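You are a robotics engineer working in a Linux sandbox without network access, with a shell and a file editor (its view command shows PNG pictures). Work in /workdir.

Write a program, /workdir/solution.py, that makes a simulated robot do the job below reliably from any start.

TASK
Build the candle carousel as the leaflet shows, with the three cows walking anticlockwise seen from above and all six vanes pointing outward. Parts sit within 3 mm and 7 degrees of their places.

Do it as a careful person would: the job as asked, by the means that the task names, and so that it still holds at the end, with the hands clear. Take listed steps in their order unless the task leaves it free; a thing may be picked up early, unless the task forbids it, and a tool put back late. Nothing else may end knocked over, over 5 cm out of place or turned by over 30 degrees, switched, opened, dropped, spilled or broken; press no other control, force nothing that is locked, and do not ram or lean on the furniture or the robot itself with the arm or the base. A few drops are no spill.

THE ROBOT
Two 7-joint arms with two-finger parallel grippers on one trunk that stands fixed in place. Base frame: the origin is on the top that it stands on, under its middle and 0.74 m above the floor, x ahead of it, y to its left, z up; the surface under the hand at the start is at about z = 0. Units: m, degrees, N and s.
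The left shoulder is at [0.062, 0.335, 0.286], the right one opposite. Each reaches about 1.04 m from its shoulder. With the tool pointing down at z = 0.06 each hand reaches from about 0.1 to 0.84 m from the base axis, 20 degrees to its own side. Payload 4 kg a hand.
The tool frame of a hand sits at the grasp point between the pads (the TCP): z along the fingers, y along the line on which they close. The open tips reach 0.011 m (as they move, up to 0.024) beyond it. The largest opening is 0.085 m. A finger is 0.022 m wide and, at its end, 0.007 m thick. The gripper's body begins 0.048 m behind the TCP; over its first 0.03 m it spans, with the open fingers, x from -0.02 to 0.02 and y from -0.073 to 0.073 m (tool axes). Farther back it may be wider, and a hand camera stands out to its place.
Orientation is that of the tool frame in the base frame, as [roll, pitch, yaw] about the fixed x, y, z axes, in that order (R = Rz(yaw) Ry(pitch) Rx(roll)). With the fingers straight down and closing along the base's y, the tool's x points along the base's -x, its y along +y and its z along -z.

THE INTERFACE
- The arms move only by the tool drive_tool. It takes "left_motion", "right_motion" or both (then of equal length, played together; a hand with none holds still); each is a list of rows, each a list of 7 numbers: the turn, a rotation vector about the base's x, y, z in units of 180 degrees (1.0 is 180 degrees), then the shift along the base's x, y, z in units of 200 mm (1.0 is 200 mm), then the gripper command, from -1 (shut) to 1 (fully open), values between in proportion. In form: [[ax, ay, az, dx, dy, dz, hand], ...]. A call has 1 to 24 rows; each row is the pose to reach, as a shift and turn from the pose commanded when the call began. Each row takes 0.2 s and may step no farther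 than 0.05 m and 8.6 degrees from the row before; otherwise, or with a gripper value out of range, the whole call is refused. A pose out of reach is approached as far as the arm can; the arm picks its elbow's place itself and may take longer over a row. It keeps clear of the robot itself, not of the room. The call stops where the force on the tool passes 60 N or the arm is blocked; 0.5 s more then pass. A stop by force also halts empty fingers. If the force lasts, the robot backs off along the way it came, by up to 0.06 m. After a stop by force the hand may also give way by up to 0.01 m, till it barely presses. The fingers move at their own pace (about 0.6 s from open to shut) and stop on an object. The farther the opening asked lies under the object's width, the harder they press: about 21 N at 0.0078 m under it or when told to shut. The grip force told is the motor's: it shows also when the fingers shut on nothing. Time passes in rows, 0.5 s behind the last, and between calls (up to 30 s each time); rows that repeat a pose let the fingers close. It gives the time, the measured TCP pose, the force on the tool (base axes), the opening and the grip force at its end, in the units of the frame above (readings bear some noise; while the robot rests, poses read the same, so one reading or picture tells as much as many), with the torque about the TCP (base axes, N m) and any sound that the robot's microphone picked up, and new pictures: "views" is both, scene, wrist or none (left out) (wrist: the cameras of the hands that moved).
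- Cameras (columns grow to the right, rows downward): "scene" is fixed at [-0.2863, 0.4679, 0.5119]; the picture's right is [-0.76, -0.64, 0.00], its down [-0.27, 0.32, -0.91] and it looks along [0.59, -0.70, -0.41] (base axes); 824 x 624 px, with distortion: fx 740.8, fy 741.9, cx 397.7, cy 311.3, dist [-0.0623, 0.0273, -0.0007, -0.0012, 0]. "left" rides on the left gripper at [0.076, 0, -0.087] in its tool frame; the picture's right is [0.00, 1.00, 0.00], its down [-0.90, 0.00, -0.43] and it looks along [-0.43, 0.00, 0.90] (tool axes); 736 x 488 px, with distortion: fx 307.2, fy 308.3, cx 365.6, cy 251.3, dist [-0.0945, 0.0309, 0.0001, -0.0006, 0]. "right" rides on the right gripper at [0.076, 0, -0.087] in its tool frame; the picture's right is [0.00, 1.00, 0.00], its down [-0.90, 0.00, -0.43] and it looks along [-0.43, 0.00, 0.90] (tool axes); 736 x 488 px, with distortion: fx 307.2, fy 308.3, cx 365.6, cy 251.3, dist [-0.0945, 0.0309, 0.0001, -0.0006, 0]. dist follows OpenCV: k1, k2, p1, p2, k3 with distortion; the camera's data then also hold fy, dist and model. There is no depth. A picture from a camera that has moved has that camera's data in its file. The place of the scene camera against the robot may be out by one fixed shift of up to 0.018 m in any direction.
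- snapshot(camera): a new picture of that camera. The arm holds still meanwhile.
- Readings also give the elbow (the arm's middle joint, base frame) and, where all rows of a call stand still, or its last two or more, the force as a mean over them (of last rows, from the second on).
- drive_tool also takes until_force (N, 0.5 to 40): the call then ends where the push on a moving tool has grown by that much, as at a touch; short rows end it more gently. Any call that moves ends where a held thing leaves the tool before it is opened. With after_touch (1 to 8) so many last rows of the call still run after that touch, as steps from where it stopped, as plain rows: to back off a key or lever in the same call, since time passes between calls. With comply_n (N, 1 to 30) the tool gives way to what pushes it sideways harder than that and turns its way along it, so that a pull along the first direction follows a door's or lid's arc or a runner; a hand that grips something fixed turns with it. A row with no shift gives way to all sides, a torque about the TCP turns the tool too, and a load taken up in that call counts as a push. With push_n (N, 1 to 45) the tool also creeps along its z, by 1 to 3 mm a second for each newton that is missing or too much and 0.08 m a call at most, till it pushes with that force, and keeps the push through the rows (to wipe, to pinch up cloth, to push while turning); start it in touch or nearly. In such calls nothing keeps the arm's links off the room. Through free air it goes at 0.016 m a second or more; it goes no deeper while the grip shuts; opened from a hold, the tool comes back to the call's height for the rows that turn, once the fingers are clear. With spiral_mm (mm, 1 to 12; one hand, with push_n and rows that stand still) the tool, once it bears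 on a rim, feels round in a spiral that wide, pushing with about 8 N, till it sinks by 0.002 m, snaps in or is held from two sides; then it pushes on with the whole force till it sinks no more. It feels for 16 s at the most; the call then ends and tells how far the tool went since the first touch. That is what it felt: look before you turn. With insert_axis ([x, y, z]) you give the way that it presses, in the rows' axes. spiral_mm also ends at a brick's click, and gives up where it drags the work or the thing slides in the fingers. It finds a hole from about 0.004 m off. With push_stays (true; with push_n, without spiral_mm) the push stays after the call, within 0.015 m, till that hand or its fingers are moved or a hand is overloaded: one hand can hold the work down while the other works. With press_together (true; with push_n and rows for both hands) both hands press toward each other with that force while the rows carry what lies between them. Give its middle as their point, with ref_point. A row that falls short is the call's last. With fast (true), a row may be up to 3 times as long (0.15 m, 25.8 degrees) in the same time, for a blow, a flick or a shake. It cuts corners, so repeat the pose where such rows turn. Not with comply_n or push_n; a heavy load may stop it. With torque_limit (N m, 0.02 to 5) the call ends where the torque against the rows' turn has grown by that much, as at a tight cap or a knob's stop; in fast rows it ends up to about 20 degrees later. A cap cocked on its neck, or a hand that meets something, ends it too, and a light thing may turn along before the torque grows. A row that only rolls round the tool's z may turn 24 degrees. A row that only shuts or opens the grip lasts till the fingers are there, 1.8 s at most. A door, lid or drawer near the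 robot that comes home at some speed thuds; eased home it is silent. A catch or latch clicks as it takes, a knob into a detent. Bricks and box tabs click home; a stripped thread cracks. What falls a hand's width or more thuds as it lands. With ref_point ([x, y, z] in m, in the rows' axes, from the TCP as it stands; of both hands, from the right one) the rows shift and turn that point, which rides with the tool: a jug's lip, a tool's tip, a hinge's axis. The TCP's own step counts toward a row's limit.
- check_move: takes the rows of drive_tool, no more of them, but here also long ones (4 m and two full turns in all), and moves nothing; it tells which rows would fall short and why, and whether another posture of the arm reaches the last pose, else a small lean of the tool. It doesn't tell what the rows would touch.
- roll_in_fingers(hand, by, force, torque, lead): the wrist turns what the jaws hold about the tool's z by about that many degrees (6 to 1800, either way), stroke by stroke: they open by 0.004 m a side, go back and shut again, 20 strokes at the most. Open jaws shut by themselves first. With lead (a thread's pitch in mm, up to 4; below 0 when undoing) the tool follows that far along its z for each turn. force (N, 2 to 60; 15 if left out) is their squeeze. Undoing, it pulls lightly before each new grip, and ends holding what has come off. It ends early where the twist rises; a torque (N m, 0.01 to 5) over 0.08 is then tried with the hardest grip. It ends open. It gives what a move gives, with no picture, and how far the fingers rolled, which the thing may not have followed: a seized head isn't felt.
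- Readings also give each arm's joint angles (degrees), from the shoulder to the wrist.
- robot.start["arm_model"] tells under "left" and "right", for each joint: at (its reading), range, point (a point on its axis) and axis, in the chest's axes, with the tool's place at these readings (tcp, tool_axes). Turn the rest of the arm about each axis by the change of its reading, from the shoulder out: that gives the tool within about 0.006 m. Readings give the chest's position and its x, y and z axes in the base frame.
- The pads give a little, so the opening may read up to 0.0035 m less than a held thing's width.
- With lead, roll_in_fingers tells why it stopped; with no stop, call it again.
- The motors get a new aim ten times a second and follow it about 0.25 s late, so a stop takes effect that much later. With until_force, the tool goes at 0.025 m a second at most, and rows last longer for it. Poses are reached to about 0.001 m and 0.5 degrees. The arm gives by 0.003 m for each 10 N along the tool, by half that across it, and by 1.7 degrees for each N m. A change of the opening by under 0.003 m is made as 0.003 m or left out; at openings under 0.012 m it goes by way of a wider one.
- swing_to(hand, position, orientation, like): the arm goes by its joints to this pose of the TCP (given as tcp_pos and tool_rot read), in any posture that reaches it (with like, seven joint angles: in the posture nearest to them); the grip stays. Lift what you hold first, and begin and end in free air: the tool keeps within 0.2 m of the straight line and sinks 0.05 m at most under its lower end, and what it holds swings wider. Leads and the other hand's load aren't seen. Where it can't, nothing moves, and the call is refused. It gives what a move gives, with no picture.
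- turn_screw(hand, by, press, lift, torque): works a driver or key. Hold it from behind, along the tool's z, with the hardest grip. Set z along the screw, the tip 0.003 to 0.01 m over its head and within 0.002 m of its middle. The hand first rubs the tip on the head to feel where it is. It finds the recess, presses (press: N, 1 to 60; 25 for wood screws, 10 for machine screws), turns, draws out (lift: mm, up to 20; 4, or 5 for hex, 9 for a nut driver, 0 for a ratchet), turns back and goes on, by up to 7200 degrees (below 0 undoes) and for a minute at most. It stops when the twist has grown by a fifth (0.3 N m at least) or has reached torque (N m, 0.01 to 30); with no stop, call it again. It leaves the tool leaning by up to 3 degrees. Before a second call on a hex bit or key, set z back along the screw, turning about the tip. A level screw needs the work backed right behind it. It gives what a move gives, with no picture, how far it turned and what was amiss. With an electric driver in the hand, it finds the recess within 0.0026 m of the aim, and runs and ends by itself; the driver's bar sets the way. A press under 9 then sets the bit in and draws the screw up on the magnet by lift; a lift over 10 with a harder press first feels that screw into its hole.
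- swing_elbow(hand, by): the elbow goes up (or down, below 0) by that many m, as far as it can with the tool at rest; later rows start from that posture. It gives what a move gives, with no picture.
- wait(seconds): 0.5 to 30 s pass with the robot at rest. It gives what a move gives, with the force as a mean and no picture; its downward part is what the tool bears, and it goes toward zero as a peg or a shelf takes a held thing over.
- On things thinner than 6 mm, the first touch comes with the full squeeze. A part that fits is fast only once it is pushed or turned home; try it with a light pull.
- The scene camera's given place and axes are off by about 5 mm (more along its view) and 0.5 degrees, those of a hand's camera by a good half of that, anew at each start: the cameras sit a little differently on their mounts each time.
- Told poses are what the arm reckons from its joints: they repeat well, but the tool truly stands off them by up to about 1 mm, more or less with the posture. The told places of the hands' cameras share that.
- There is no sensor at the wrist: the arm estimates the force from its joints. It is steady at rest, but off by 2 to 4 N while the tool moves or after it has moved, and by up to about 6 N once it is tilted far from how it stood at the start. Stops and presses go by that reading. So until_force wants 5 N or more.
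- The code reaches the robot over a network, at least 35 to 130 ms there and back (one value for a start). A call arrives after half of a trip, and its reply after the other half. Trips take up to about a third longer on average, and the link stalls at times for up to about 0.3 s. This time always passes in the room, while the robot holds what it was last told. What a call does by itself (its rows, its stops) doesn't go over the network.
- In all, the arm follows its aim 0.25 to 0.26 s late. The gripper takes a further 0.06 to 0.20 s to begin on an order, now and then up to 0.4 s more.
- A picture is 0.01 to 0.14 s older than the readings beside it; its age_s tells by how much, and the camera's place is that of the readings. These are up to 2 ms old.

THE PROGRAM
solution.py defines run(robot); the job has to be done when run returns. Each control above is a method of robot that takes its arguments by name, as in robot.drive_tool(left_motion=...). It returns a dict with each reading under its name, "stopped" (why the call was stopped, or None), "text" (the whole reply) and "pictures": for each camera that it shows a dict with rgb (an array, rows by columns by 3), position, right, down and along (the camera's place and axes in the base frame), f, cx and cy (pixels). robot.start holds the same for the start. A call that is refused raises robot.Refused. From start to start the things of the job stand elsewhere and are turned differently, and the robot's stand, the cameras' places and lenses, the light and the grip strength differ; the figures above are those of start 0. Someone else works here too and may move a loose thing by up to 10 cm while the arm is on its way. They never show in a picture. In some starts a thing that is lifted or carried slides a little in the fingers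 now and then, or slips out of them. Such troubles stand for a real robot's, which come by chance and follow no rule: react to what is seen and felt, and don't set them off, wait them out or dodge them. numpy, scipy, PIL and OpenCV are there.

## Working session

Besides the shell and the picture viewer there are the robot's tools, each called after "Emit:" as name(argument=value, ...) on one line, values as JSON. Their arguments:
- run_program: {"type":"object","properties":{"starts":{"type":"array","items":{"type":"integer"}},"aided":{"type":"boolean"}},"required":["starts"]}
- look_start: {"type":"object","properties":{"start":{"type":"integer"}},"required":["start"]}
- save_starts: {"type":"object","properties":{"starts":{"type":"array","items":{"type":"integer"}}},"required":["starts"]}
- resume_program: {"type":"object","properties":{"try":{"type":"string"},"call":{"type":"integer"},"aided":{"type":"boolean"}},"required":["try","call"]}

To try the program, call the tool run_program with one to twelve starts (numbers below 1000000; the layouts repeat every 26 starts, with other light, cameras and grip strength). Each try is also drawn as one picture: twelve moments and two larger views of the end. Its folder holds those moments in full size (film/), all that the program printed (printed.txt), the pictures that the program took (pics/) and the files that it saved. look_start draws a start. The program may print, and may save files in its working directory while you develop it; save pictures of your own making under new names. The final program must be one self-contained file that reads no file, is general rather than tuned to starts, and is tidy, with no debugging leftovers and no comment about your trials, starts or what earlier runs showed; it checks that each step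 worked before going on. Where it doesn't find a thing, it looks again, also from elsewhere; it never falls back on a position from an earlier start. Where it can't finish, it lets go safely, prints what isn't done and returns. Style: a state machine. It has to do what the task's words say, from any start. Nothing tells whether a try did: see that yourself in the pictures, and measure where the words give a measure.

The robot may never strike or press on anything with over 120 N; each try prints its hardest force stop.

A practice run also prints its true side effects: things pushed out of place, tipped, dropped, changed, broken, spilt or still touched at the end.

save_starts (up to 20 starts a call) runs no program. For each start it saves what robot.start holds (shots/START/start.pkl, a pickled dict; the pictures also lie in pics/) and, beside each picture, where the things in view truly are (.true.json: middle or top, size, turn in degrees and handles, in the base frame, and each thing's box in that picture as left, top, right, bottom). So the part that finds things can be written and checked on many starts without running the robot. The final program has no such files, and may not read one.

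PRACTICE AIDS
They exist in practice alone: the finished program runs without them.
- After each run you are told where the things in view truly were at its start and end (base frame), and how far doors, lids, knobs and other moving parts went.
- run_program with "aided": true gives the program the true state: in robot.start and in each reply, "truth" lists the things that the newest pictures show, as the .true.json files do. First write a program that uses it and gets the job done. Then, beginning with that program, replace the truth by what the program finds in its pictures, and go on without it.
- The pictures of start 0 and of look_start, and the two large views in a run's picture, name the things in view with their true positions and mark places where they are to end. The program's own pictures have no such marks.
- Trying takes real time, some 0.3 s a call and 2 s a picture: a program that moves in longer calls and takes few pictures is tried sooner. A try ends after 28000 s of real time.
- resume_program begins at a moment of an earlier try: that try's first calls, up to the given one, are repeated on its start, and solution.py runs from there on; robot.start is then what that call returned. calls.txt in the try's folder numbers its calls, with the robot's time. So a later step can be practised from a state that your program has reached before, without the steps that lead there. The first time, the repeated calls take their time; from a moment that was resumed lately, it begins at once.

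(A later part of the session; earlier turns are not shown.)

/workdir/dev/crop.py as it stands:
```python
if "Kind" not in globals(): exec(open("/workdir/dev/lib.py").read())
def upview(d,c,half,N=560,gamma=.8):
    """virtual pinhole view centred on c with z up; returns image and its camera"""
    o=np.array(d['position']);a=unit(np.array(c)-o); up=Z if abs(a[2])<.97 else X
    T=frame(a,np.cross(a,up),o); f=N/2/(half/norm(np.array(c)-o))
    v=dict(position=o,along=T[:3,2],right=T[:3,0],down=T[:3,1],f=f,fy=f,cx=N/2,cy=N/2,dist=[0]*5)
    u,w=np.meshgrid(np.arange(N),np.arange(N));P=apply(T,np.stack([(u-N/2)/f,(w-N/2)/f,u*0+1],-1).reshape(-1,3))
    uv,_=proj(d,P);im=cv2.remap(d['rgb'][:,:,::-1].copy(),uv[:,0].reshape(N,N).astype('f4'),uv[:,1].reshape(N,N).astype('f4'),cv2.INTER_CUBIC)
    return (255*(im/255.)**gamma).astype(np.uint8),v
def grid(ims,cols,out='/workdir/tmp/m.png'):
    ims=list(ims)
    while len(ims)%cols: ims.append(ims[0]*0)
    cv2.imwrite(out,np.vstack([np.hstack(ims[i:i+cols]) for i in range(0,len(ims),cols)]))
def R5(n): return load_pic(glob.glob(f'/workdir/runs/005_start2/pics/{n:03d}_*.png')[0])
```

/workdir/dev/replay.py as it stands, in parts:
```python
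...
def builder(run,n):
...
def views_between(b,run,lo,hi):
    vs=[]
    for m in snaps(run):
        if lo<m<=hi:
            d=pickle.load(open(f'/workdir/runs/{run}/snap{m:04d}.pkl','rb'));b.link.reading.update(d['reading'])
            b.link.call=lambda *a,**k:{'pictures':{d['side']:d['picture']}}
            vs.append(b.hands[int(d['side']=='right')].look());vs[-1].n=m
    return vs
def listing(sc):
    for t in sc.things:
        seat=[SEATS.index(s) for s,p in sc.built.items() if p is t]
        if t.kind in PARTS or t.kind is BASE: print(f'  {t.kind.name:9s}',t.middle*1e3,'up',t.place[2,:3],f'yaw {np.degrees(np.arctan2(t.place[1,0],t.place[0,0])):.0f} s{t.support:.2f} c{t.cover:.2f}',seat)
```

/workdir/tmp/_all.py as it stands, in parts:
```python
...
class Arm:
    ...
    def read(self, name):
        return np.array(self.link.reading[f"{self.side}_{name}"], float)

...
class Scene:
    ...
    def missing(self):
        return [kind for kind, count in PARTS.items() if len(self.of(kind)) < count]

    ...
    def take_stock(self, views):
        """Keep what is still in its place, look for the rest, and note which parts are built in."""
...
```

```bash
cd /workdir && cat dev/x_dev.py dev/replay.py dev/draw.py dev/build.py
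```

```text
# development hooks: logging, stored surveys, saved states
import base64,pickle,time,zlib
np.set_printoptions(precision=2,suppress=True,linewidth=200)
KINDS={k.name:k for k in list(globals().values()) if isinstance(k,Kind)}
SEATS=[s for st in STEPS for s in st]
_log=open('log.txt','w');_calls=open('calls.pkl','wb');_t0=time.time();_B=[None];_n=[0]
def LOG(*a):
    print(f"[{_n[0]} {_B[0].link.reading['clock']:.0f}s {time.time()-_t0:.0f}r]",*a,file=_log,flush=True)
_call=Link.call
def call(self,name,**k):
    try: r=_call(self,name,**k)
    except Trouble as t:
        LOG('  REFUSED',name,k,t,[np.degrees(h.joints) for h in _B[0].hands]);raise
    _n[0]+=1;pickle.dump((_n[0],name,k,{a:v for a,v in r.items() if a!='pictures'}),_calls);_calls.flush()
    if name=='snapshot':
        h=[h for h in _B[0].hands if h.side==k['camera']][0]
        pickle.dump(dict(side=h.side,reading={k:v for k,v in self.reading.items() if k not in('pictures','text')},state=state_of(_B[0]),picture=r['pictures'][h.side]),open(f'snap{_n[0]:04d}.pkl','wb'))
    if r.get('stopped'): LOG('  STOPPED',name,r['stopped'],k.get('like',''),[np.degrees(h.joints) for h in _B[0].hands] if name=='swing_to' else '')
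    return r
Link.call=call
def rel(a,b):
    t=inverse(b)@a;return '('+' '.join(f'{x:.1f}' for x in t[:3,3]*1e3)+' / '+' '.join(f'{x:.1f}' for x in np.degrees(rotation_vector(t)))+')'
_sight=Builder.sight
def sight(self,hand,part,*a):
    p=part.place;_in[0]=[]
    try: return _sight(self,hand,part,*a)
    finally: LOG('  sight',part.kind.name,rel(part.place,p),*_in[0]);_in[0]=None
Builder.sight=sight
_track=track;_in=[None]
def track(things,*a):
    _track(things,*a)
    if _in[0] is not None: _in[0].append(f's{things[0].support:.2f}/c{things[0].cover:.2f}')
_measure=Builder.measure
def measure(self,part,hands,seat=None,afresh=True):
    p,q=part.place,seat and self.scene.parent(seat).place
    try: _measure(self,part,hands,seat,afresh)
    finally: LOG('  measure' if afresh else '   fine',len(hands),part.kind.name,rel(part.place,p),f's{part.support:.2f}/c{part.cover:.2f}',*(('parent',rel(self.scene.parent(seat).place,q),f's{self.scene.parent(seat).support:.2f} | off',rel(part.place@inverse(self.plan.same),self.scene.goal(seat))) if seat else ()))
Builder.measure=measure
_enter=Builder.enter
def enter(self,gate,aside):
    r=_enter(self,gate,aside);LOG('  ENTER',self.holder.part.kind.name,gate,aside*1e3,'IN' if r else 'rim',rel(self.holder.part.place@inverse(self.plan.same),self.scene.goal(self.plan.seat)));return r
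Builder.enter=enter
_drive=Arm.drive;_low=[None]
def drive(self,targets,**o):
    r=_drive(self,targets,**o)
    if _low[0] is not None:
        pl=_B[0].plan;g=_B[0].scene.goal(pl.seat)@pl.same if isinstance(pl,Fitting) else pl.tool if isinstance(pl,Drag) else pl.place
        LOG('   step',((self.part.place if self.part else self.tool)[:3,3]-g[:3,3])*1e3,'lag',(self.tool[:3,3]-self.aim[:3,3])*1e3,'F',self.read('wrist_force')-_low[0])
    return r
Arm.drive=drive
_lower=Hand.lower
def lower(self,*a):
    _low[0]=self.read('wrist_force') if STEPLOG else None
    try: return _lower(self,*a)
    finally: _low[0]=None
Hand.lower=lower;STEPLOG=True
def state_of(b):
    sc=b.scene;ix=sc.things.index
    return dict(wall=sc.wall,things=[(t.kind.name,t.place) for t in sc.things],built={SEATS.index(s):ix(t) for s,t in sc.built.items()},
      lens=[h.lens.offset for h in b.hands],flags={k:getattr(b,k) for k in('to_build','surveyed','passes','setbacks')},tones=[h.lens.table_tone for h in b.hands],
      hands=[dict(part=ix(h.part) if h.part else None,grasp=h.grasp.columns if h.grasp else None,opening=h.opening,aim=h.aim) for h in b.hands])
def restore(b,d):
    sc=b.scene;sc.wall=d['wall'];sc.things=[Thing(KINDS[n],T) for n,T in d['things']];sc.built={SEATS[i]:sc.things[j] for i,j in d.get('built',{}).items()}
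    b.__dict__.update(d.get('flags',{}))
    for h,o,t in zip(b.hands,d['lens'],d['tones']): h.lens.offset,h.lens.table_tone=o,t
    for h,x in zip(b.hands,d.get('hands',())):
        h.opening,h.aim=x['opening'],x['aim']
        if x['part'] is not None: h.part,h.grasp=sc.things[x['part']],Grasps(*x['grasp']);h.load=h.part.kind.solids.at(inverse(h.grasp.tools[0]))
def describe(p):
    if p is None: return ''
    if isinstance(p,Drag): return f'{p.hand.side} {p.part.kind.name} at {p.part.middle*1e3} way {p.way*1e3} cost {p.cost:.2f} z{p.tool[:3,2]}'
    g=p.grasp;s=f'cost {p.cost:.2f} w{g.widths[0]*1e3:.0f} o{g.openings[0]*1e3:.0f} z{g.tools[0][:3,2]} x{g.tools[0][:3,0]} tip{apply(g.tools[0],tip_reach(g.widths[0])*Z)*1e3}'
    if isinstance(p,Pick): s=f'{p.hand.side} {p.part.kind.name}{"" if p.to_build else " ASIDE"} at {p.part.middle*1e3} up{p.part.place[2,:3]} '+s
    if isinstance(p,Fitting): s=f'seat {SEATS.index(p.seat)} '+s
    return s
def wrap(name):
    f=getattr(Builder,name)
    def g(self):
        LOG(name.upper(),describe(self.plan) if name in('pick','drag','pass_on','carry') else '')
        if name in('choose','examine','survey','recover','finish'):
            pickle.dump(dict(state_of(self),name=name,n=_n[0],reading={k:v for k,v in self.link.reading.items() if k not in('pictures','text')}),open(f'state{_n[0]:04d}.pkl','wb'))
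        try: return f(self)
        except Trouble as t: LOG('TROUBLE',t);raise
    setattr(Builder,name,g)
for _s in ('survey','choose','drag','pick','examine','pass_on','carry','insert','release','lay_down','recover','finish','give_up'):
    if hasattr(Builder,_s): wrap(_s)
def DEV_SKIP(robot): return ()
def run(robot):
    if RESUME:
        st=dict(RESUME['reading']);st.update(robot.start);st['pictures']={s:dict(RESUME['lenses'][s],rgb=np.zeros((488,736,3),'u1')) for s in('left','right')}
        class R:
            start=st;Refused=robot.Refused
            def __getattr__(s,n): return getattr(robot,n)
        b=_B[0]=Builder(R());restore(b,RESUME);_n[0]=RESUME['n'];state=getattr(b,RESUME['name'])
    else:
        b=_B[0]=Builder(robot);key=np.r_[robot.start['left_tcp_pos'],robot.start['right_tcp_pos']]
        d=min(STOCK,key=lambda d:norm(d['key']-key),default=None)
        if d and norm(d['key']-key)<.002: restore(b,d);state=b.choose
        else: state=b.survey
    for k in DEV_SKIP(robot): [st.clear() for st in STEPS if st and st[0].kind.name==k]
    global MOST_TROUBLES;MOST_TROUBLES=globals().get('DEV_TROUBLES',6)
    b.run(state);LOG('END',len(b.scene.built));print('built',len(b.scene.built),'troubles',b.troubles,'calls',_n[0],f'real {time.time()-_t0:.0f}')
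# replay helpers: builder(run,n) from a saved state, views_between(b,run,lo,hi)
import os,sys
__name__='x';exec(open('/workdir/dev/t_fake.py').read().split("Hand.look=")[0]);exec(open('/workdir/dev/draw.py').read())
def builder(run,n):
    d=pickle.load(open(f'/workdir/runs/{run}/state{n:04d}.pkl','rb'))
    class R: start=dict(load_start(0),**d['reading'])
    b=_B[0]=Builder(R);restore(b,d)
    for h in b.hands:
        for m in snaps(run):
            s=pickle.load(open(f'/workdir/runs/{run}/snap{m:04d}.pkl','rb'))
            if s['side']==h.side:
                l=Lens(s['picture']);l.offset,l.table_tone=h.lens.offset,h.lens.table_tone;h.lens=l;break
    return b
def views_between(b,run,lo,hi):
    vs=[]
    for m in snaps(run):
        if lo<m<=hi:
            d=pickle.load(open(f'/workdir/runs/{run}/snap{m:04d}.pkl','rb'));b.link.reading.update(d['reading'])
            b.link.call=lambda *a,**k:{'pictures':{d['side']:d['picture']}}
            vs.append(b.hands[int(d['side']=='right')].look());vs[-1].n=m
    return vs
def listing(sc):
    for t in sc.things:
        seat=[SEATS.index(s) for s,p in sc.built.items() if p is t]
        if t.kind in PARTS or t.kind is BASE: print(f'  {t.kind.name:9s}',t.middle*1e3,'up',t.place[2,:3],f'yaw {np.degrees(np.arctan2(t.place[1,0],t.place[0,0])):.0f} s{t.support:.2f} c{t.cover:.2f}',seat)
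exec(open('/workdir/dev/crop.py').read())
_L={}
def mkview(d,side=None,width=.085,lens=None):
    if lens is None:
        k=(round(d['f'],3),round(d['cx'],3),side); lens=_L.setdefault(k,None) or Lens(d); _L[k]=lens
    tool=pic_pose(d)@inverse(CAMERA)
    return View(lens,d,finger_solids(width).grown(.003).at(tool))
def overlay(v,things,c,half,N=480,gamma=.75,edges=True,img=None):
    """crop round c with the visible edge points of things [(shape,pose)]"""
    (u,),(z,)=v.project(np.array([c])); r=half*v.lens.focal/max(z,.03); k=N/2/r
    M=np.array([[k,0,N/2-k*u[0]],[0,k,N/2-k*u[1]]]); im=cv2.warpAffine((v.rgb if img is None else img)[:,:,::-1],M,(N,N),flags=cv2.INTER_CUBIC)
    im=(255*(im/255.)**gamma).astype(np.uint8)
    for i,(s,T) in enumerate(things if edges else []):
        e=Edges(v,s,T,things[:i]+things[i+1:],2,1.5); t,w=e.match(np.zeros(len(e.points)),.6)
        for p,ww in zip(e.pixels,w):
            q=np.rint(8*(M[:,:2]@p+M[:,2])).astype(int); cv2.circle(im,tuple(q.tolist()),8,(0,255,0) if ww>.5 else (255,80,255),-1,cv2.LINE_AA,3)
    return im
def calls(run):
    f=open(f'/workdir/runs/{run}/calls.pkl','rb');o=[]
    while True:
        try:o.append(pickle.load(f))
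        except EOFError:return o
def snap(run,n):
    """view, things, data of a saved snapshot"""
    d=pickle.load(open(f'/workdir/runs/{run}/snap{n:04d}.pkl','rb'));st=d['state'];i=int(d['side']=='right')
    class R: start=dict(load_start(0),**d['reading'])
    b=Builder(R);K={k.name:k for k in list(globals().values()) if isinstance(k,Kind)}
    b.scene.things=[Thing(K[n],T) for n,T in st['things']];h=b.hands[i];h.lens.offset,h.lens.table_tone=st['lens'][i],st['tones'][i]
    b.link.call=lambda *a,**k:{'pictures':{d['side']:d['picture']}}
    return h.look(),b.scene.things,d
def snaps(run): return [int(f[-8:-4]) for f in sorted(glob.glob(f'/workdir/runs/{run}/snap*.pkl'))]
def show(run,ns,half=.06,N=480,cols=4,centre=None,edges=True,later=True):
    ims=[];al=snaps(run)
    for n in ns:
        v,th,d=snap(run,n);held=[h['part'] for h in d['state']['hands'] if h['part'] is not None]
        tool=v.told@inverse(CAMERA);c=centre if centre is not None else th[held[0]].middle if held else min((t.middle for t in th if t.kind in PARTS),key=lambda m:norm(m-apply(tool,.06*Z)))
        img=v.rgb.copy();m=v.range<v.project(c)[1]+.005;img[m]=(img[m]*.75+[0,0,50]).astype('u1')
        im=overlay(v,[(t.shape,t.place) for t in th if norm(t.middle-c)<.13 and t.kind is not LEAFLET],c,half,N,edges=edges,img=img);cv2.putText(im,f"{n} {d['side']}",(5,18),0,.6,(0,255,255),2);ims.append(im)
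    grid(ims,min(cols,len(ims)))
# build.py            -> final program
# build.py dev [stock] [resume=path] [extra files]
import glob,sys,pickle,base64,zlib
src=''.join(open(f).read() for f in sorted(glob.glob('/workdir/src/*.py')))
args=sys.argv[1:]
if args[:1]==['dev']:
    stock=[pickle.load(open(f'/workdir/tmp/stock{s}.pkl','rb')) for s in range(26)] if 'stock' in args else []
    resume=None
    for a in args:
        if a.startswith('resume='):
            resume=pickle.load(open(a[7:],'rb'));p=pickle.load(open('/workdir/shots/0/start.pkl','rb'))['pictures']
            resume['lenses']={s:{k:v for k,v in p[s].items() if k!='rgb'} for s in('left','right')}
    src+='\n\nimport base64,pickle,zlib\nSTOCK,RESUME=pickle.loads(zlib.decompress(base64.b64decode(%r)))\n'%base64.b64encode(zlib.compress(pickle.dumps((stock,resume))))
    src+=open('/workdir/dev/x_dev.py').read()
for f in args:
    if f.endswith('.py'): src+='\n\n'+open(f).read()
open('/workdir/solution.py','w').write(src); compile(src,'solution.py','exec')
```

```bash
cd /workdir && tail -n 3 tmp/o1.txt; tail -n 3 tmp/o2.txt; grep -E "PICK|DRAG|PASS_ON|TROUBLE|END|LAY_DOWN" tmp/fake/start16/log.txt | cut -c1-110 | tail -n 22
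cat > tmp/t_resurvey.py <<'E'
exec(open('/workdir/dev/replay.py').read())
import sys
for run,lo,hi in eval(sys.argv[1]):
    b=builder(run,lo);vs=views_between(b,run,lo,hi);print(run,lo,hi,len(vs),'built before',len(b.scene.built));t=time.time()
    b.scene.take_stock(vs);print(' built after',len(b.scene.built),'missing',[k.name for k in b.scene.missing()],f'{time.time()-t:.0f}s');listing(b.scene)
E
export OPENBLAS_NUM_THREADS=1; (timeout 500 python3 tmp/t_resurvey.py "[('016_start5',460,512),('016_start0',840,893)]" > tmp/o1.txt 2>&1 & timeout 500 python3 tmp/t_resurvey.py "[('016_start1',700,752),('016_start14',581,633)]" > tmp/o2.txt 2>&1; wait); cat tmp/o1.txt tmp/o2.txt | cut -c1-120
```

```text
== 4 The carousel is built.
built 16 troubles 0 calls 518 real 196
    picks 19 aside 3 passes 6 lay 3
== 16 Not built in: 1 x candle, 1 x crossbar, 1 x hub, 6 x vane
built 7 troubles 0 calls 427 real 255
    picks 24 aside 17 passes 2 lay 17
[293 0s 148r] LAY_DOWN 
[298 0s 159r] PICK left candle ASIDE at [120.   157.    35.13] up[-0.02  0.06 -1.  ] cost 3.17 w14 o28 z[-0.61
[304 0s 159r] LAY_DOWN 
[309 0s 165r] PICK right candle ASIDE at [120.   177.    35.13] up[-0.02  0.06 -1.  ] cost 1.98 w14 o28 z[-0.3
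[320 0s 166r] LAY_DOWN 
[325 0s 176r] PICK right candle ASIDE at [120.   157.    35.13] up[-0.02  0.06 -1.  ] cost 3.74 w14 o28 z[-0.3
[329 0s 176r] LAY_DOWN 
[333 0s 188r] PICK left candle ASIDE at [120.   157.    35.13] up[-0.02  0.06 -1.  ] cost 4.03 w14 o28 z[0.61 
[344 0s 188r] LAY_DOWN 
[349 0s 200r] PICK left candle ASIDE at [120.   157.    35.13] up[-0.02  0.06 -1.  ] cost 3.62 w14 o28 z[0.61 
[353 0s 200r] LAY_DOWN 
[357 0s 212r] PICK left candle ASIDE at [120.   157.    35.13] up[-0.02  0.06 -1.  ] cost 3.87 w14 o28 z[0.35 
[363 0s 212r] LAY_DOWN 
[368 0s 223r] PICK left candle ASIDE at [120.   157.    35.13] up[-0.02  0.06 -1.  ] cost 5.17 w14 o28 z[-0.61
[374 0s 223r] LAY_DOWN 
[379 0s 230r] PICK left candle ASIDE at [120.   177.    35.13] up[-0.02  0.06 -1.  ] cost 1.84 w14 o28 z[0.35 
[385 0s 230r] LAY_DOWN 
[390 0s 241r] PICK left candle ASIDE at [120.   157.    35.13] up[-0.02  0.06 -1.  ] cost 5.90 w14 o28 z[0.61 
[396 0s 241r] LAY_DOWN 
[401 0s 253r] PICK right candle ASIDE at [120.   157.    35.13] up[-0.02  0.06 -1.  ] cost 6.01 w14 o28 z[-0.6
[412 0s 254r] LAY_DOWN 
[427 0s 255r] END 7
016_start5 460 512 16 built before 8
 built after 8 missing [] 13s
  base      [281.51 -80.35   9.85] up [-0.  0.  1.] yaw 90 s0.74 c0.00 []
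  platter   [281.38 -80.46  95.59] up [0. 0. 1.] yaw 179 s0.00 c0.00 [0]
  pillar    [281.04 -11.6   76.12] up [ 0.01 -0.    1.  ] yaw 30 s0.00 c0.00 [4]
  pillar    [ 281.56 -149.45   76.41] up [0. 0. 1.] yaw -91 s0.00 c0.00 [5]
  hub       [ 94.98 -25.32  13.32] up [ 0. -0.  1.] yaw 54 s0.87 c0.00 []
  candle    [350.45 -80.91  39.02] up [-0.01 -0.01  1.  ] yaw 30 s0.00 c0.00 [7]
  candle    [212.56 -80.31  39.2 ] up [ 0. -0.  1.] yaw 1 s0.00 c0.00 [6]
  cow       [296.46 -53.64  45.54] up [0. 0. 1.] yaw 148 s0.00 c0.00 [3]
  cow       [250.6  -81.1   45.42] up [ 0.01 -0.    1.  ] yaw -91 s0.00 c0.00 [1]
  cow       [ 297.19 -106.97   45.23] up [ 0.01 -0.01  1.  ] yaw 28 s0.00 c0.00 [2]
  vane      [ 121.42 -184.34    8.04] up [-0.22 -0.31  0.93] yaw -73 s0.80 c0.00 []
  vane      [443.42  15.92  30.26] up [-0.  0.  1.] yaw -0 s0.81 c0.00 []
  vane      [ 420.64 -152.72   31.27] up [-0.01 -0.01  1.  ] yaw 15 s0.82 c0.00 []
  vane      [443.15 -47.05  30.64] up [0.   0.01 1.  ] yaw -0 s0.78 c0.00 []
  vane      [462.02 199.54  10.24] up [ 0.1  -0.96  0.25] yaw -165 s0.82 c0.00 []
  crossbar  [316.54   6.93  17.38] up [-0.06 -0.69  0.72] yaw -19 s0.87 c0.46 []
  vane      [311.7  35.4   7.9] up [-0.14 -0.74  0.66] yaw -169 s0.85 c0.61 []
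016_start0 840 893 16 built before 13
 built after 14 missing [] 12s
  base      [292.48 -96.39   9.17] up [0. 0. 1.] yaw 88 s0.84 c0.00 []
  platter   [292.93 -96.64  95.02] up [0. 0. 1.] yaw -2 s0.00 c0.00 [0]
  pillar    [295.18 -27.4   75.54] up [ 0. -0.  1.] yaw -93 s0.00 c0.00 [4]
  pillar    [ 289.89 -165.39   75.6 ] up [-0. -0.  1.] yaw -3 s0.00 c0.00 [5]
  hub       [292.3  -97.14 167.21] up [ 0. -0.  1.] yaw -93 s0.00 c0.00 [9]
  candle    [361.42 -99.56  38.37] up [-0. -0.  1.] yaw 88 s0.00 c0.00 [7]
  candle    [223.65 -93.94  38.29] up [ 0.01 -0.01  1.  ] yaw -2 s0.00 c0.00 [6]
  crossbar  [292.31 -96.52 138.79] up [-0.   -0.01  1.  ] yaw 88 s0.00 c0.00 [8]
  cow       [323.77 -96.61  43.95] up [ 0.02 -0.01  1.  ] yaw 86 s0.00 c0.00 [1]
  cow       [ 276.89 -123.19   43.57] up [ 0.01 -0.01  1.  ] yaw -33 s0.00 c0.00 [3]
  cow       [277.55 -69.59  44.45] up [0.01 0.   1.  ] yaw -152 s0.00 c0.00 [2]
  vane      [247.76 -67.86 185.11] up [0.02 0.03 1.  ] yaw 147 s0.00 c0.00 [14]
  vane      [426.74 218.28  10.54] up [ 0.1  -0.96  0.25] yaw -169 s0.85 c0.00 []
  vane      [ 245.52 -121.38  184.47] up [-0.05  0.02  1.  ] yaw -153 s0.72 c0.00 [15]
  vane      [339.22 -72.8  184.04] up [-0.06 -0.    1.  ] yaw 27 s0.00 c0.00 [12]
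  vane      [ 336.78 -125.99  183.89] up [-0.06 -0.01  1.  ] yaw -33 s0.00 c0.00 [11]
  vane      [ 182.59 -119.     10.1 ] up [ 0.09 -0.96  0.26] yaw 76 s0.74 c0.00 []
016_start1 700 752 16 built before 12
 built after 12 missing [] 11s
  base      [281.98 -79.45   9.11] up [0. 0. 1.] yaw 90 s0.83 c0.00 []
  platter   [282.76 -80.8   93.92] up [0.01 0.01 1.  ] yaw 60 s0.00 c0.00 [0]
  pillar    [281.99 -10.64  75.54] up [-0.  0.  1.] yaw 120 s0.00 c0.00 [4]
  pillar    [ 281.95 -148.61   75.5 ] up [0. 0. 1.] yaw 59 s0.00 c0.00 [5]
  hub       [282.58 -79.89 166.66] up [-0.01 -0.04  1.  ] yaw 29 s0.00 c0.00 [9]
  candle    [351.12 -79.37  38.36] up [-0.01 -0.    1.  ] yaw -30 s0.00 c0.00 [7]
  candle    [213.15 -79.47  38.41] up [0.01 0.   1.  ] yaw -31 s0.00 c0.00 [6]
  crossbar  [282.27 -79.7  138.84] up [ 0.   -0.01  1.  ] yaw 90 s0.00 c0.00 [8]
  cow       [ 359.74 -400.63   20.23] up [ 0.   -0.01  1.  ] yaw 24 s0.74 c0.00 []
  cow       [ 337.92 -181.88   15.98] up [-0.31 -0.7   0.65] yaw 162 s0.76 c0.00 []
  cow       [ 210.88 -210.88   20.05] up [ 0.02 -0.01  1.  ] yaw -163 s0.74 c0.00 []
  vane      [376.45 -35.94   7.42] up [-0.12 -0.72  0.68] yaw 88 s0.85 c0.00 []
  vane      [ 327.86 -106.55  184.96] up [-0.03 -0.03  1.  ] yaw -31 s0.00 c0.00 [15]
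  vane      [237.14 -51.36 181.85] up [-0.06  0.04  1.  ] yaw 149 s0.00 c0.00 [12]
  vane      [283.79 -26.02 181.37] up [-0.1  -0.03  0.99] yaw 89 s0.00 c0.00 [11]
  vane      [ 235.9  -104.63  184.1 ] up [-0.04  0.05  1.  ] yaw -151 s0.00 c0.00 [13]
  vane      [328.97 -53.64 182.9 ] up [-0.07 -0.04  1.  ] yaw 28 s0.00 c0.00 [10]
016_start14 581 633 15 built before 7
 built after 8 missing [] 9s
  base      [282.06 -80.79   9.3 ] up [-0. -0.  1.] yaw 90 s0.85 c0.00 []
  platter   [282.31 -80.92  95.05] up [0. 0. 1.] yaw 60 s0.00 c0.00 [0]
  pillar    [ 436.69 -309.13   81.57] up [ 0. -0.  1.] yaw -1 s0.76 c0.00 []
  pillar    [ 442.5  -364.74   81.96] up [ 0. -0.  1.] yaw 1 s0.77 c0.00 []
  hub       [282.12 -81.03 166.78] up [ 0.02 -0.03  1.  ] yaw -30 s0.00 c0.00 [9]
  candle    [ 357.03 -298.04   42.83] up [0.01 0.02 1.  ] yaw -1 s0.59 c0.00 []
  candle    [ 296.52 -299.05   43.88] up [-0.02 -0.04  1.  ] yaw -1 s0.57 c0.00 []
  crossbar  [420.23 236.81   6.04] up [0.   0.02 1.  ] yaw -176 s0.85 c0.00 []
  cow       [ 241.31 -259.54   20.  ] up [0.02 0.03 1.  ] yaw 51 s0.71 c0.00 []
  cow       [ 228.11 -206.58   19.89] up [ 0.02 -0.01  1.  ] yaw 5 s0.73 c0.00 []
  cow       [ 137.13 -170.18   20.25] up [0.01 0.02 1.  ] yaw -153 s0.74 c0.00 []
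  vane      [327.91 -53.73 184.3 ] up [-0.07 -0.04  1.  ] yaw 30 s0.00 c0.00 [11]
  vane      [ 282.29 -134.01  183.41] up [-0.06  0.01  1.  ] yaw -90 s0.76 c0.00 [15]
  vane      [ 328.06 -107.13  184.36] up [-0.03 -0.03  1.  ] yaw -30 s0.00 c0.00 [10]
  vane      [281.6  -27.61 184.2 ] up [-0.09  0.    1.  ] yaw 90 s0.00 c0.00 [12]
  vane      [235.89 -54.61 183.97] up [-0.08  0.03  1.  ] yaw 150 s0.00 c0.00 [13]
  vane      [ 236.64 -107.34  184.67] up [-0.04  0.03  1.  ] yaw -149 s0.00 c0.00 [14]
```

```bash
cd /workdir && cat src/f_find.py; cat dev/t_find.py; cat src/d_parts.py
```

```text
# ------------------------------------------------------------------ finding things anywhere on the work top

CELL = 0.003
GRID = np.stack(np.meshgrid(np.arange(0, 0.69, CELL), np.arange(-0.63, 0.63, CELL), [0.0], indexing="ij"), -1)[:, :, 0]


def chart(views, paints, heights, known=()):
    """What the views say together for any of these paints, on level planes over the work top."""
    total, weight = np.zeros((2, len(heights), *GRID.shape[:2]), "f4")
    for view in views:
        found = evidence(view, paints, known, above=min(heights) + 6 * MM).max(0)
        for k, z in enumerate(heights):
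            pixels, depth = view.project(GRID + z * Z)
            way = view.pose[:3, 3] - z * Z - GRID
            share = way[..., 2] ** 2 / (way * way).sum(-1) * view.sees(pixels) * (depth > 0.05)
            total[k] += share * sample(found, pixels)
            weight[k] += share
    return total / (weight + 0.15)


def footprint(bodies, place, origin, size):
    """The cells of a chart that these convex bodies stand over."""
    cells = np.zeros(size, np.uint8)
    for points in bodies:
        corners = (apply(place, points)[:, 1::-1] - origin[1::-1]) / CELL
        cv2.fillConvexPoly(cells, cv2.convexHull(np.rint(16 * corners).astype(np.int32)), 1, shift=4)
    return cells


def peaks(scores, count, apart):
    """The highest cells of a stack of charts, no two of them near each other."""
    best, layers = scores.max(0), scores.argmax(0)
    for _ in range(count):
        cell = np.unravel_index(best.argmax(), best.shape)
        yield best[cell], layers[cell], GRID[cell]
        best = np.where(norm(GRID - GRID[cell]) < apart, -9, best)


def stamped(bodies, ground, headings, count=3, allowed=True):
    """The level places where the bodies' footprint lies best on a chart, with a rim that does not."""
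    half = int(max(norm(points[:, :2]).max() for points in bodies) / CELL) + 5
    scores = []
    for degrees in headings:
        inside = footprint(bodies, turn(Z, degrees), np.full(3, -half * CELL), (2 * half + 1,) * 2).astype("f4")
        rim = cv2.dilate(inside, np.ones((7, 7))) - inside
        stamp = (inside - 0.7 * rim) / (inside.sum() + 0.7 * rim.sum())
        scores.append(cv2.filter2D(ground, -1, stamp, borderType=cv2.BORDER_CONSTANT))
    return [(score, upright(point, headings[k])) for score, k, point in peaks(np.where(allowed, scores, -9), count, 0.015)]


def taken(known):
    cells = np.zeros(GRID.shape[:2], bool)
    for thing in known:
        if thing.shape.colours[0] in (DARK, BROWN, WHITE):
            cells |= footprint(thing.shape.pieces, thing.place, GRID[0, 0], cells.shape) > 0
    return cells


def find_wall(views):
    """The y of the wall on the right: a little before the work top's colour ends, as the wall's foot is shaded."""
    change = (chart(views, [WHITE], [0])[0] - chart(views, [TOP], [0])[0])[int(0.12 / CELL):int(0.42 / CELL)].mean(0)
    step = np.convolve(change, [-1] * 8 + [1] * 8, "same")
    ys = GRID[0, :, 1]
    return ys[np.where((ys > ys[8]) & (ys < -0.3), step, -99).argmax()] + 7 * MM


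def find_leaflets(views):
    """The carousel's leaflet, and the one to its left, of which the near end is in sight."""
    ground = (chart(views, [WHITE], [0])[0] - chart(views, [TOP], [0])[0]) / 2
    headings = np.arange(-6, 6.1)
    first = stamped([cuboid(0, 24, -210, 210, 0, 1)], ground, headings, 1)[0][1]
    beside = (GRID[..., 1] > first[1, 3] + 0.24) & (np.abs(GRID[..., 0] - first[0, 3]) < 0.06)
    end = stamped([cuboid(0, 24, 0, 120, 0, 1)], ground, headings, 1, beside)[0][1]
    return [Thing(LEAFLET, first), Thing(LEAFLET, end @ shift(0.21 * Y))]


def find_flat(kind, views, known):
    """A wooden thing that stands level on the work top."""
    top = [kind.shape.points[:, 2].max()]
    if kind is PANE_RACK:
        ground, allowed = -chart(views, [TOP], [0.01])[0], np.abs(GRID[..., 1] - 0.34) < 0.11
    else:
        own = [BROWN, LIGHT] if kind is FRAME else kind.shape.colours[:1]
        wood = (chart(views, own + [DARK, BROWN], top, known)[0] + chart(views, own, top, known)[0]) / 2
        ground, allowed = np.maximum(wood, chart(views, [LIGHT, RED, HIDE], top)[0] / 2 - 0.4), True
    headings = [0] if kind in (BASE, PANE_RACK) else np.arange(0, 360 / kind.symmetry, 3)
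    options = []
    for score, place in stamped(kind.shape.pieces, np.where(taken(known), -1, ground), headings, 1 if kind is BASE else 3, allowed):
        thing = Thing(kind, place)
        if kind is BASE:
            fit([thing], [standing(thing.place, 0.01, 4 * MM)], views, known, ROUGH[:2])
            find_turn([thing], views, known)
        fit([thing], [standing(thing.place, 3, 4 * MM)], views, known, ROUGH)
        thing.cover = 1.5 * score
        options.append(thing)
    return max(options, key=merit)


def find_turn(things, views, known):
    """Turn a nearly round thing about its axis till its holes, and the things in them, lie on those in the pictures."""
    views, axes = nearest_views(views, things[0].middle, 4), things[0].place
    half = 180 if things[1:] else 180 / things[0].kind.symmetry

    def turned(degrees):
        trial = [Thing(thing.kind, axes @ turn(Z, degrees) @ inverse(axes) @ thing.place) for thing in things]
        fit(trial, [Belief(thing.place, (0.01, 0.01, 3), 0.5 * MM, axes) for thing in trial], views, known, FINE[:2])
        return sum(thing.support for thing in trial) + 0.1 * len(things[1:]) * (degrees == 0), trial

    for thing, best in zip(things, max(map(turned, np.arange(-half, half, 5)), key=lambda option: option[0])[1]):
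        thing.place = best.place


def standing(place, degrees, metres):
    """The belief in a thing that can only slide and turn on what it stands on."""
    return Belief(place, (0.05, 0.05, degrees), (metres, metres, 0.1 * MM))


def anyhow(kind, point, metres):
    """The belief in a thing that lies in any way with its middle near a point."""
    return Belief(shift(point - kind.shape.middle), 120, metres, shift(point))


def nearest_views(views, point, count):
    views = [view for view in views if view.sees(view.project(point[None])[0])[0] and view.project(point)[1] > 0.05]
    return sorted(views, key=lambda view: norm(view.pose[:3, 3] - point))[:count]


def seeds(kind, views, known, heights, count, upright_only=False):
    """Points where unexplained paint of this kind is thickest."""
    size = 0.02 if kind is PLATTER else 0.004
    volume = chart(views, [HIDE, GREEN] if kind is COW else kind.shape.colours[:1], heights, known)
    volume = ndimage.gaussian_filter(volume.mean(0, keepdims=True) if upright_only else volume, (0, size / CELL, size / CELL))
    volume[:, taken(thing for thing in known if thing.kind is LEAFLET)] = -1
    volume[:, GRID[..., 1] > min([thing.place[1, 3] - 0.04 for thing in known if thing.kind is PANE_RACK] + [1])] = -1
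    return [point + heights[k] * Z for score, k, point in peaks(volume, count, 0.025) if score > -0.6]


def hunches(kind, views, known):
    """Beliefs to try for a loose part: first as it usually stands, then lying in any way, at last high up."""
    if kind in (PILLAR, CANDLE):
        heights = TRAY_TOP * MM + kind.shape.points[:, 2].max() * np.array([0.15, 0.4, 0.65, 0.9])
        for point in seeds(kind, views, known, heights, 3, True):
            yield Belief(shift((*point[:2], TRAY_TOP * MM)), (0.15, 0.15, 0.01), (3 * MM, 3 * MM, 0.2 * MM)), 100
    if kind is PLATTER:
        for point in seeds(kind, views, known, [0.02, 0.03, 0.04], 2):
            yield Belief(shift((*point[:2], 0.022)), (13, 13, 0.01), 6 * MM), 3000
            yield Belief(shift((*point[:2], 0.02)), (16, 16, 0.01), 5 * MM), 8000
            yield Belief(shift(point), 120, 10 * MM), 6000
        return
    for heights, count in (((0.006, 0.018, 0.03, 0.045), 4), (np.arange(0.06, 0.2, 0.015), 2)):
        for point in seeds(kind, views, known, heights, count):
            yield anyhow(kind, point, 0.3 * kind.shape.radius), 3000


def convincing(thing):
    return thing is not None and thing.support > (0.7 if thing.kind is PLATTER else 0.55) and merit(thing) > 0


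def merit(thing):
    return -9 if thing is None else thing.cover + thing.support - {COW: 1.0, CANDLE: 1.1, CROSSBAR: 1.1}.get(thing.kind, 1.3)


def find_loose(kind, views, known):
    """One more part of this kind that rests on something, or None."""
    best, ground = None, join([TABLE] + [thing.solids() for thing in known if thing.kind not in (LEAFLET, PANE_RACK)])
    for belief, tries in hunches(kind, views, known):
        thing = recognise(kind, belief, nearest_views(views, apply(belief.place, kind.shape.middle), 6), known, tries)
        if thing and kind is PLATTER:
            find_turn([thing], views, known)
            track([thing], [Belief(thing.place, 2, 2.5 * MM)], nearest_views(views, thing.place[:3, 3], 8), known)
        if thing and clearance(kind.solids, thing.place, ground)[0] < 5 * MM:
            best = max(best, thing, key=merit)
        if convincing(best):
            return best
    return best if merit(best) > -0.3 else None


CALIBRATION = ((16, 7), (12, 5), (8, 4), (6, 3), (4, 2))


def calibrate(things, views, known, stages):
    """Fit things and cameras together, which tells how the cameras sit on the hands."""
    beliefs = [standing(thing.place, 3, 3 * MM) if thing.shape.colours[0] in (DARK, BROWN) else Belief(thing.place, 0.2 if not thing.kind.symmetry else 3, MM)
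               for thing in things]
    others = [thing for thing in known if thing not in things and thing.kind is not LEAFLET]
    fit(things, beliefs, views, others, stages, loose_lenses=True)
    fit(things, beliefs, views, others, FINE, views, True)
exec(open('/workdir/dev/label2.py').read())
def cmp(th,s):
    c=[t for t in truth(s) if t['name'].split()[-1]==th.kind.name]
    m=apply(th.place,{'platter':(0,0,.063),'pillar':(0,0,.0575),'candle':(0,0,.021)}.get(th.kind.name,th.shape.middle))
    if not c: return (f'{th.kind.name[:5]}(c{th.cover:.2f} s{th.support:.2f})' if th.support<.42 else '')
    t=min(c,key=lambda t:norm(np.array(t['centre'])-m));per=360/th.kind.symmetry if th.kind.symmetry else .01
    d=norm(np.array(t['centre'])-m)*1000;ti=angle_between(th.place[:3,2],Z)-t['tilt'];y=wrapped(heading(th.place[:3,0])-t['yaw']-30*(th.kind is PLATTER),per)
    if d<2.5 and abs(ti)<4 and abs(y)<4 and merit(th)>.12: return ''
    if d>30 and th.kind is VANE and merit(th)>.12: return '.'
    return f"{th.kind.name[:3]}({d:.1f} t{ti:.0f} y{y:.0f} c{th.cover:.2f} s{th.support:.2f})"
if __name__=='__main__':
  for s in map(int,sys.argv[1:]):
    vs=views_of(s);t=time.time();sc=Scene();sc.find_room(vs);sc.take_stock(vs);t1=time.time()
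    miss=[k.name for k,n in PARTS.items() if len(sc.of(k))<n]
    first=' '.join(filter(None,[cmp(t,s) for t in sc.things[3:]]));keep=[(t.kind.name,t.place) for t in sc.things];old=list(sc.things);sc.take_stock(vs);new=[t.kind.name for t in sc.things if t not in old]
    print(s,f'{t1-t:.0f}s {time.time()-t1:.0f}s',first,'MISS' if miss else '',*miss,'| refound',*new,flush=True)
    d=pickle.load(open(f'/workdir/tmp/stock{s}.pkl','rb'))
    d.update(wall=sc.wall,things=keep,lens=[vs[0].lens.offset,vs[-1].lens.offset]);pickle.dump(d,open(f'/workdir/tmp/stock{s}.pkl','wb'))


# ------------------------------------------------------------------ the parts of the kit and the things round it

class Kind:
    """What a part looks like and what room it takes, in its own frame, which has z up when it is built in.
    Twins are turns after which it looks much the same."""

    def __init__(self, name, pieces, marks=(), solids=None, symmetry=1, twins=()):
        self.name, self.shape, self.symmetry, self.twins = name, Shape(pieces, marks), symmetry, twins
        self.solids = solids or join(block(points.min(0), points.max(0)) for _, points in pieces)


class Thing:
    """A thing at a place. Support and cover tell how well its edges and its colours fitted when it was found."""

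    def __init__(self, kind, place):
        self.kind, self.shape, self.place = kind, kind.shape, place
        self.support = self.cover = self.score = 0.0

    @property
    def middle(self):
        return apply(self.place, self.shape.middle)

    def solids(self):
        return self.kind.solids.at(self.place)


def spot(x, z, length, height):
    return sideways(circle(1, 12) * [length, height] + [x, z], 6)


def hole(half, sides, x, y, z, phase=0):
    return flat(polygon(half, sides, (x, y), phase), z)


def column(radius, low, high):
    return disc(radius * MM, low * MM, high * MM, 8)


BASE_TOP, SOCKET_RADIUS = 18, 69
BASE = Kind("base", [(DARK, prism(polygon(83, 12), 0, BASE_TOP))],
            [hole(3.25, 8, 0, 0, BASE_TOP)]
            + [mark for r in (SOCKET_RADIUS, -SOCKET_RADIUS) for mark in (
                hole(5.15, 8, r, 0, BASE_TOP), hole(7.5, 8, 0, r, BASE_TOP), flat(circle(12.5, 24, (0, r)), BASE_TOP + 0.3))],
            disc(83 * MM, 0, BASE_TOP * MM), 2)

PLATTER_TOP, SPINDLE_TOP, SLOT_RADIUS = 9.5, 142, 31
PLATTER = Kind("platter", [(LIGHT, prism(circle(49.85, 48), 0, PLATTER_TOP)),
                           (LIGHT, lathe((4, PLATTER_TOP), (4, SPINDLE_TOP - 0.7), (3.3, SPINDLE_TOP)))],
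               [apply(turn(Z, a), flat(oblong(3.3, 7.3) + [SLOT_RADIUS, 0], PLATTER_TOP)) for a in (0, 120, 240)],
               disc(49.5 * MM, 0, PLATTER_TOP * MM) + column(4, -16, SPINDLE_TOP), 3)

COW = Kind("cow", [(HIDE, sideways([(-18.7, 12.3), (10.4, 12.3), (10.4, 28), (-16.7, 28), (-18.7, 26)], 5.75)),
                   (HIDE, sideways([(10.4, 18), (17.7, 19.5), (19.8, 27.3), (16.5, 30.2), (10.4, 28)], 5.75)),
                   (WHITE, sideways([(19.8, 27.3), (23.4, 22.7), (21.2, 18.3), (17.7, 19.5)], 6)),
                   (HIDE, sideways([(-18.3, 2.8), (-14.8, 2.8), (-13.8, 12.3), (-18.7, 12.3)], 5.75)),
                   (HIDE, sideways([(5.6, 2.8), (9.2, 2.8), (10.4, 12.3), (4.6, 12.3)], 5.75)),
                   (GREEN, cuboid(-20.8, 14.2, -6.9, 6.9, 0, 2.8)), (GREEN, cuboid(-7, 7, -3, 3, -9, 0)),
                   (WHITE, spot(-9.7, 20.8, 5.2, 3.9)), (WHITE, spot(2.3, 18.5, 3.8, 3.4))],
           twins=[about(-2 * MM * X, turn(Z, 180))])

PILLAR_SHOULDER = 115
PILLAR = Kind("pillar", [(LIGHT, lathe(*profile)) for profile in (
    ((9, 0), (9, 7), (6.5, 10)), ((6.5, 12), (8.45, 16), (6.5, 20)), ((7, 10), (7, 105)), ((6.5, 95), (8.45, 99), (6.5, 103)),
    ((6.5, 104.5), (9, 107), (9, PILLAR_SHOULDER)), ((4.9, PILLAR_SHOULDER), (4.9, 125), (3.9, 126)),
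    ((3.9, -11), (4.9, -10), (4.9, 0)))],
    solids=column(4.9, -11, 126) + column(7, 20, 95) + column(9, 0, 20) + column(9, 95, PILLAR_SHOULDER), symmetry=0)

CANDLE = Kind("candle", [(RED, lathe((7, -12), (7, 49.5), (6.4, 52), (4.8, 54), (2, 54.6)))], solids=column(7, -12, 56), symmetry=0,
              twins=[about(21 * MM * Z, turn(X, 180))])

CROSSBAR = Kind("crossbar", [(DARK, prism(oblong(82, 12, 5.3), 0, 12))],
                [mark for half, x in ((4.95, 0), (5.6, SOCKET_RADIUS), (5.6, -SOCKET_RADIUS))
                 for mark in (hole(half, 8, x, 0, 12), hole(half, 8, x, 0, 0)[::-1])], symmetry=2)

HUB_TOP, VANE_RADIUS = 25, 19
HUB = Kind("hub", [(RED, prism(polygon(27, 6), 0, HUB_TOP))],
           [apply(turn(Z, a), hole(3.2, 4, VANE_RADIUS, 0, HUB_TOP)) for a in range(0, 360, 60)], disc(27 * MM, 0, HUB_TOP * MM, 6), 6,
           [about(HUB_TOP / 2 * MM * Z, turn(X, 180))])

BLADE = shift((0, 0, 10.2 * MM)) @ turn(X, 28)
VANE = Kind("vane", [(LIGHT, cuboid(-4.9, 33.5, -4.8, 4.8, 0, 12.4)), (LIGHT, cuboid(-3, 3, -3, 3, -8.6, 0)),
                     (LIGHT, apply(BLADE, prism(np.array([(22, 8), (63.9, 18), (71.8, 12), (71.8, -12), (63.9, -18), (22, -8)]), -0.95, 0.95)))],
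            solids=join([block((-0.0049, -0.0048, 0), (0.0335, 0.0048, 0.0124)), block((-0.003, -0.003, -0.0086), (0.003, 0.003, 0))]
                        + [block((x0 * MM, -w * MM, -MM), (x1 * MM, w * MM, MM)).at(BLADE)
                           for x0, x1, w in ((22, 71.8, 9.5), (32, 71.8, 12), (43, 69, 15), (54, 66, 17.5))]),
            twins=[about(9 * MM * Z, turn(X, 180)), about(7 * MM * Z, turn(X, 180))])

TRAY_TOP = 23.7
RACK = Kind("vane rack", [(BROWN, prism(oblong(32, 178, 6.5), 0, TRAY_TOP))], symmetry=2)
CANDLE_TRAY = Kind("candle tray", [(BROWN, prism(oblong(62.6, 60, 6.5), 0, TRAY_TOP))], symmetry=2)
PILLAR_TRAY = Kind("pillar tray", [(BROWN, prism(oblong(50, 23, 6.5), 0, TRAY_TOP))], symmetry=2)
STAND = Kind("platter stand", [(BROWN, prism(oblong(35, 35, 6.5), 0, TRAY_TOP))], [hole(3.25, 8, 0, 0, TRAY_TOP)], symmetry=4)
FRAME = Kind("lantern frame", [(BROWN, apply(turn(Z, a), cuboid(24, 56.5, -56.5, 24, 0, 11.8))) for a in range(0, 360, 90)], symmetry=4)
PANE_RACK = Kind("pane rack", [(BROWN, prism(oblong(100, 45, 6.5), 0, 27))], symmetry=2, solids=join([
    block((-0.1, -0.045, 0), (0.1, 0.045, 0.027)), block((-0.085, -0.04, 0), (0.085, 0.05, 0.135)), block((-0.2, 0.05, 0), (0.2, 0.5, 0.2))]))
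LEAFLET = Kind("leaflet", [(WHITE, sideways([(0, 0), (160, 277), (160, 0)], 208))],
               solids=block((0, -0.21, -0.01), (0.12, 0.21, 0.325)).at(turn(Y, 30)))
```

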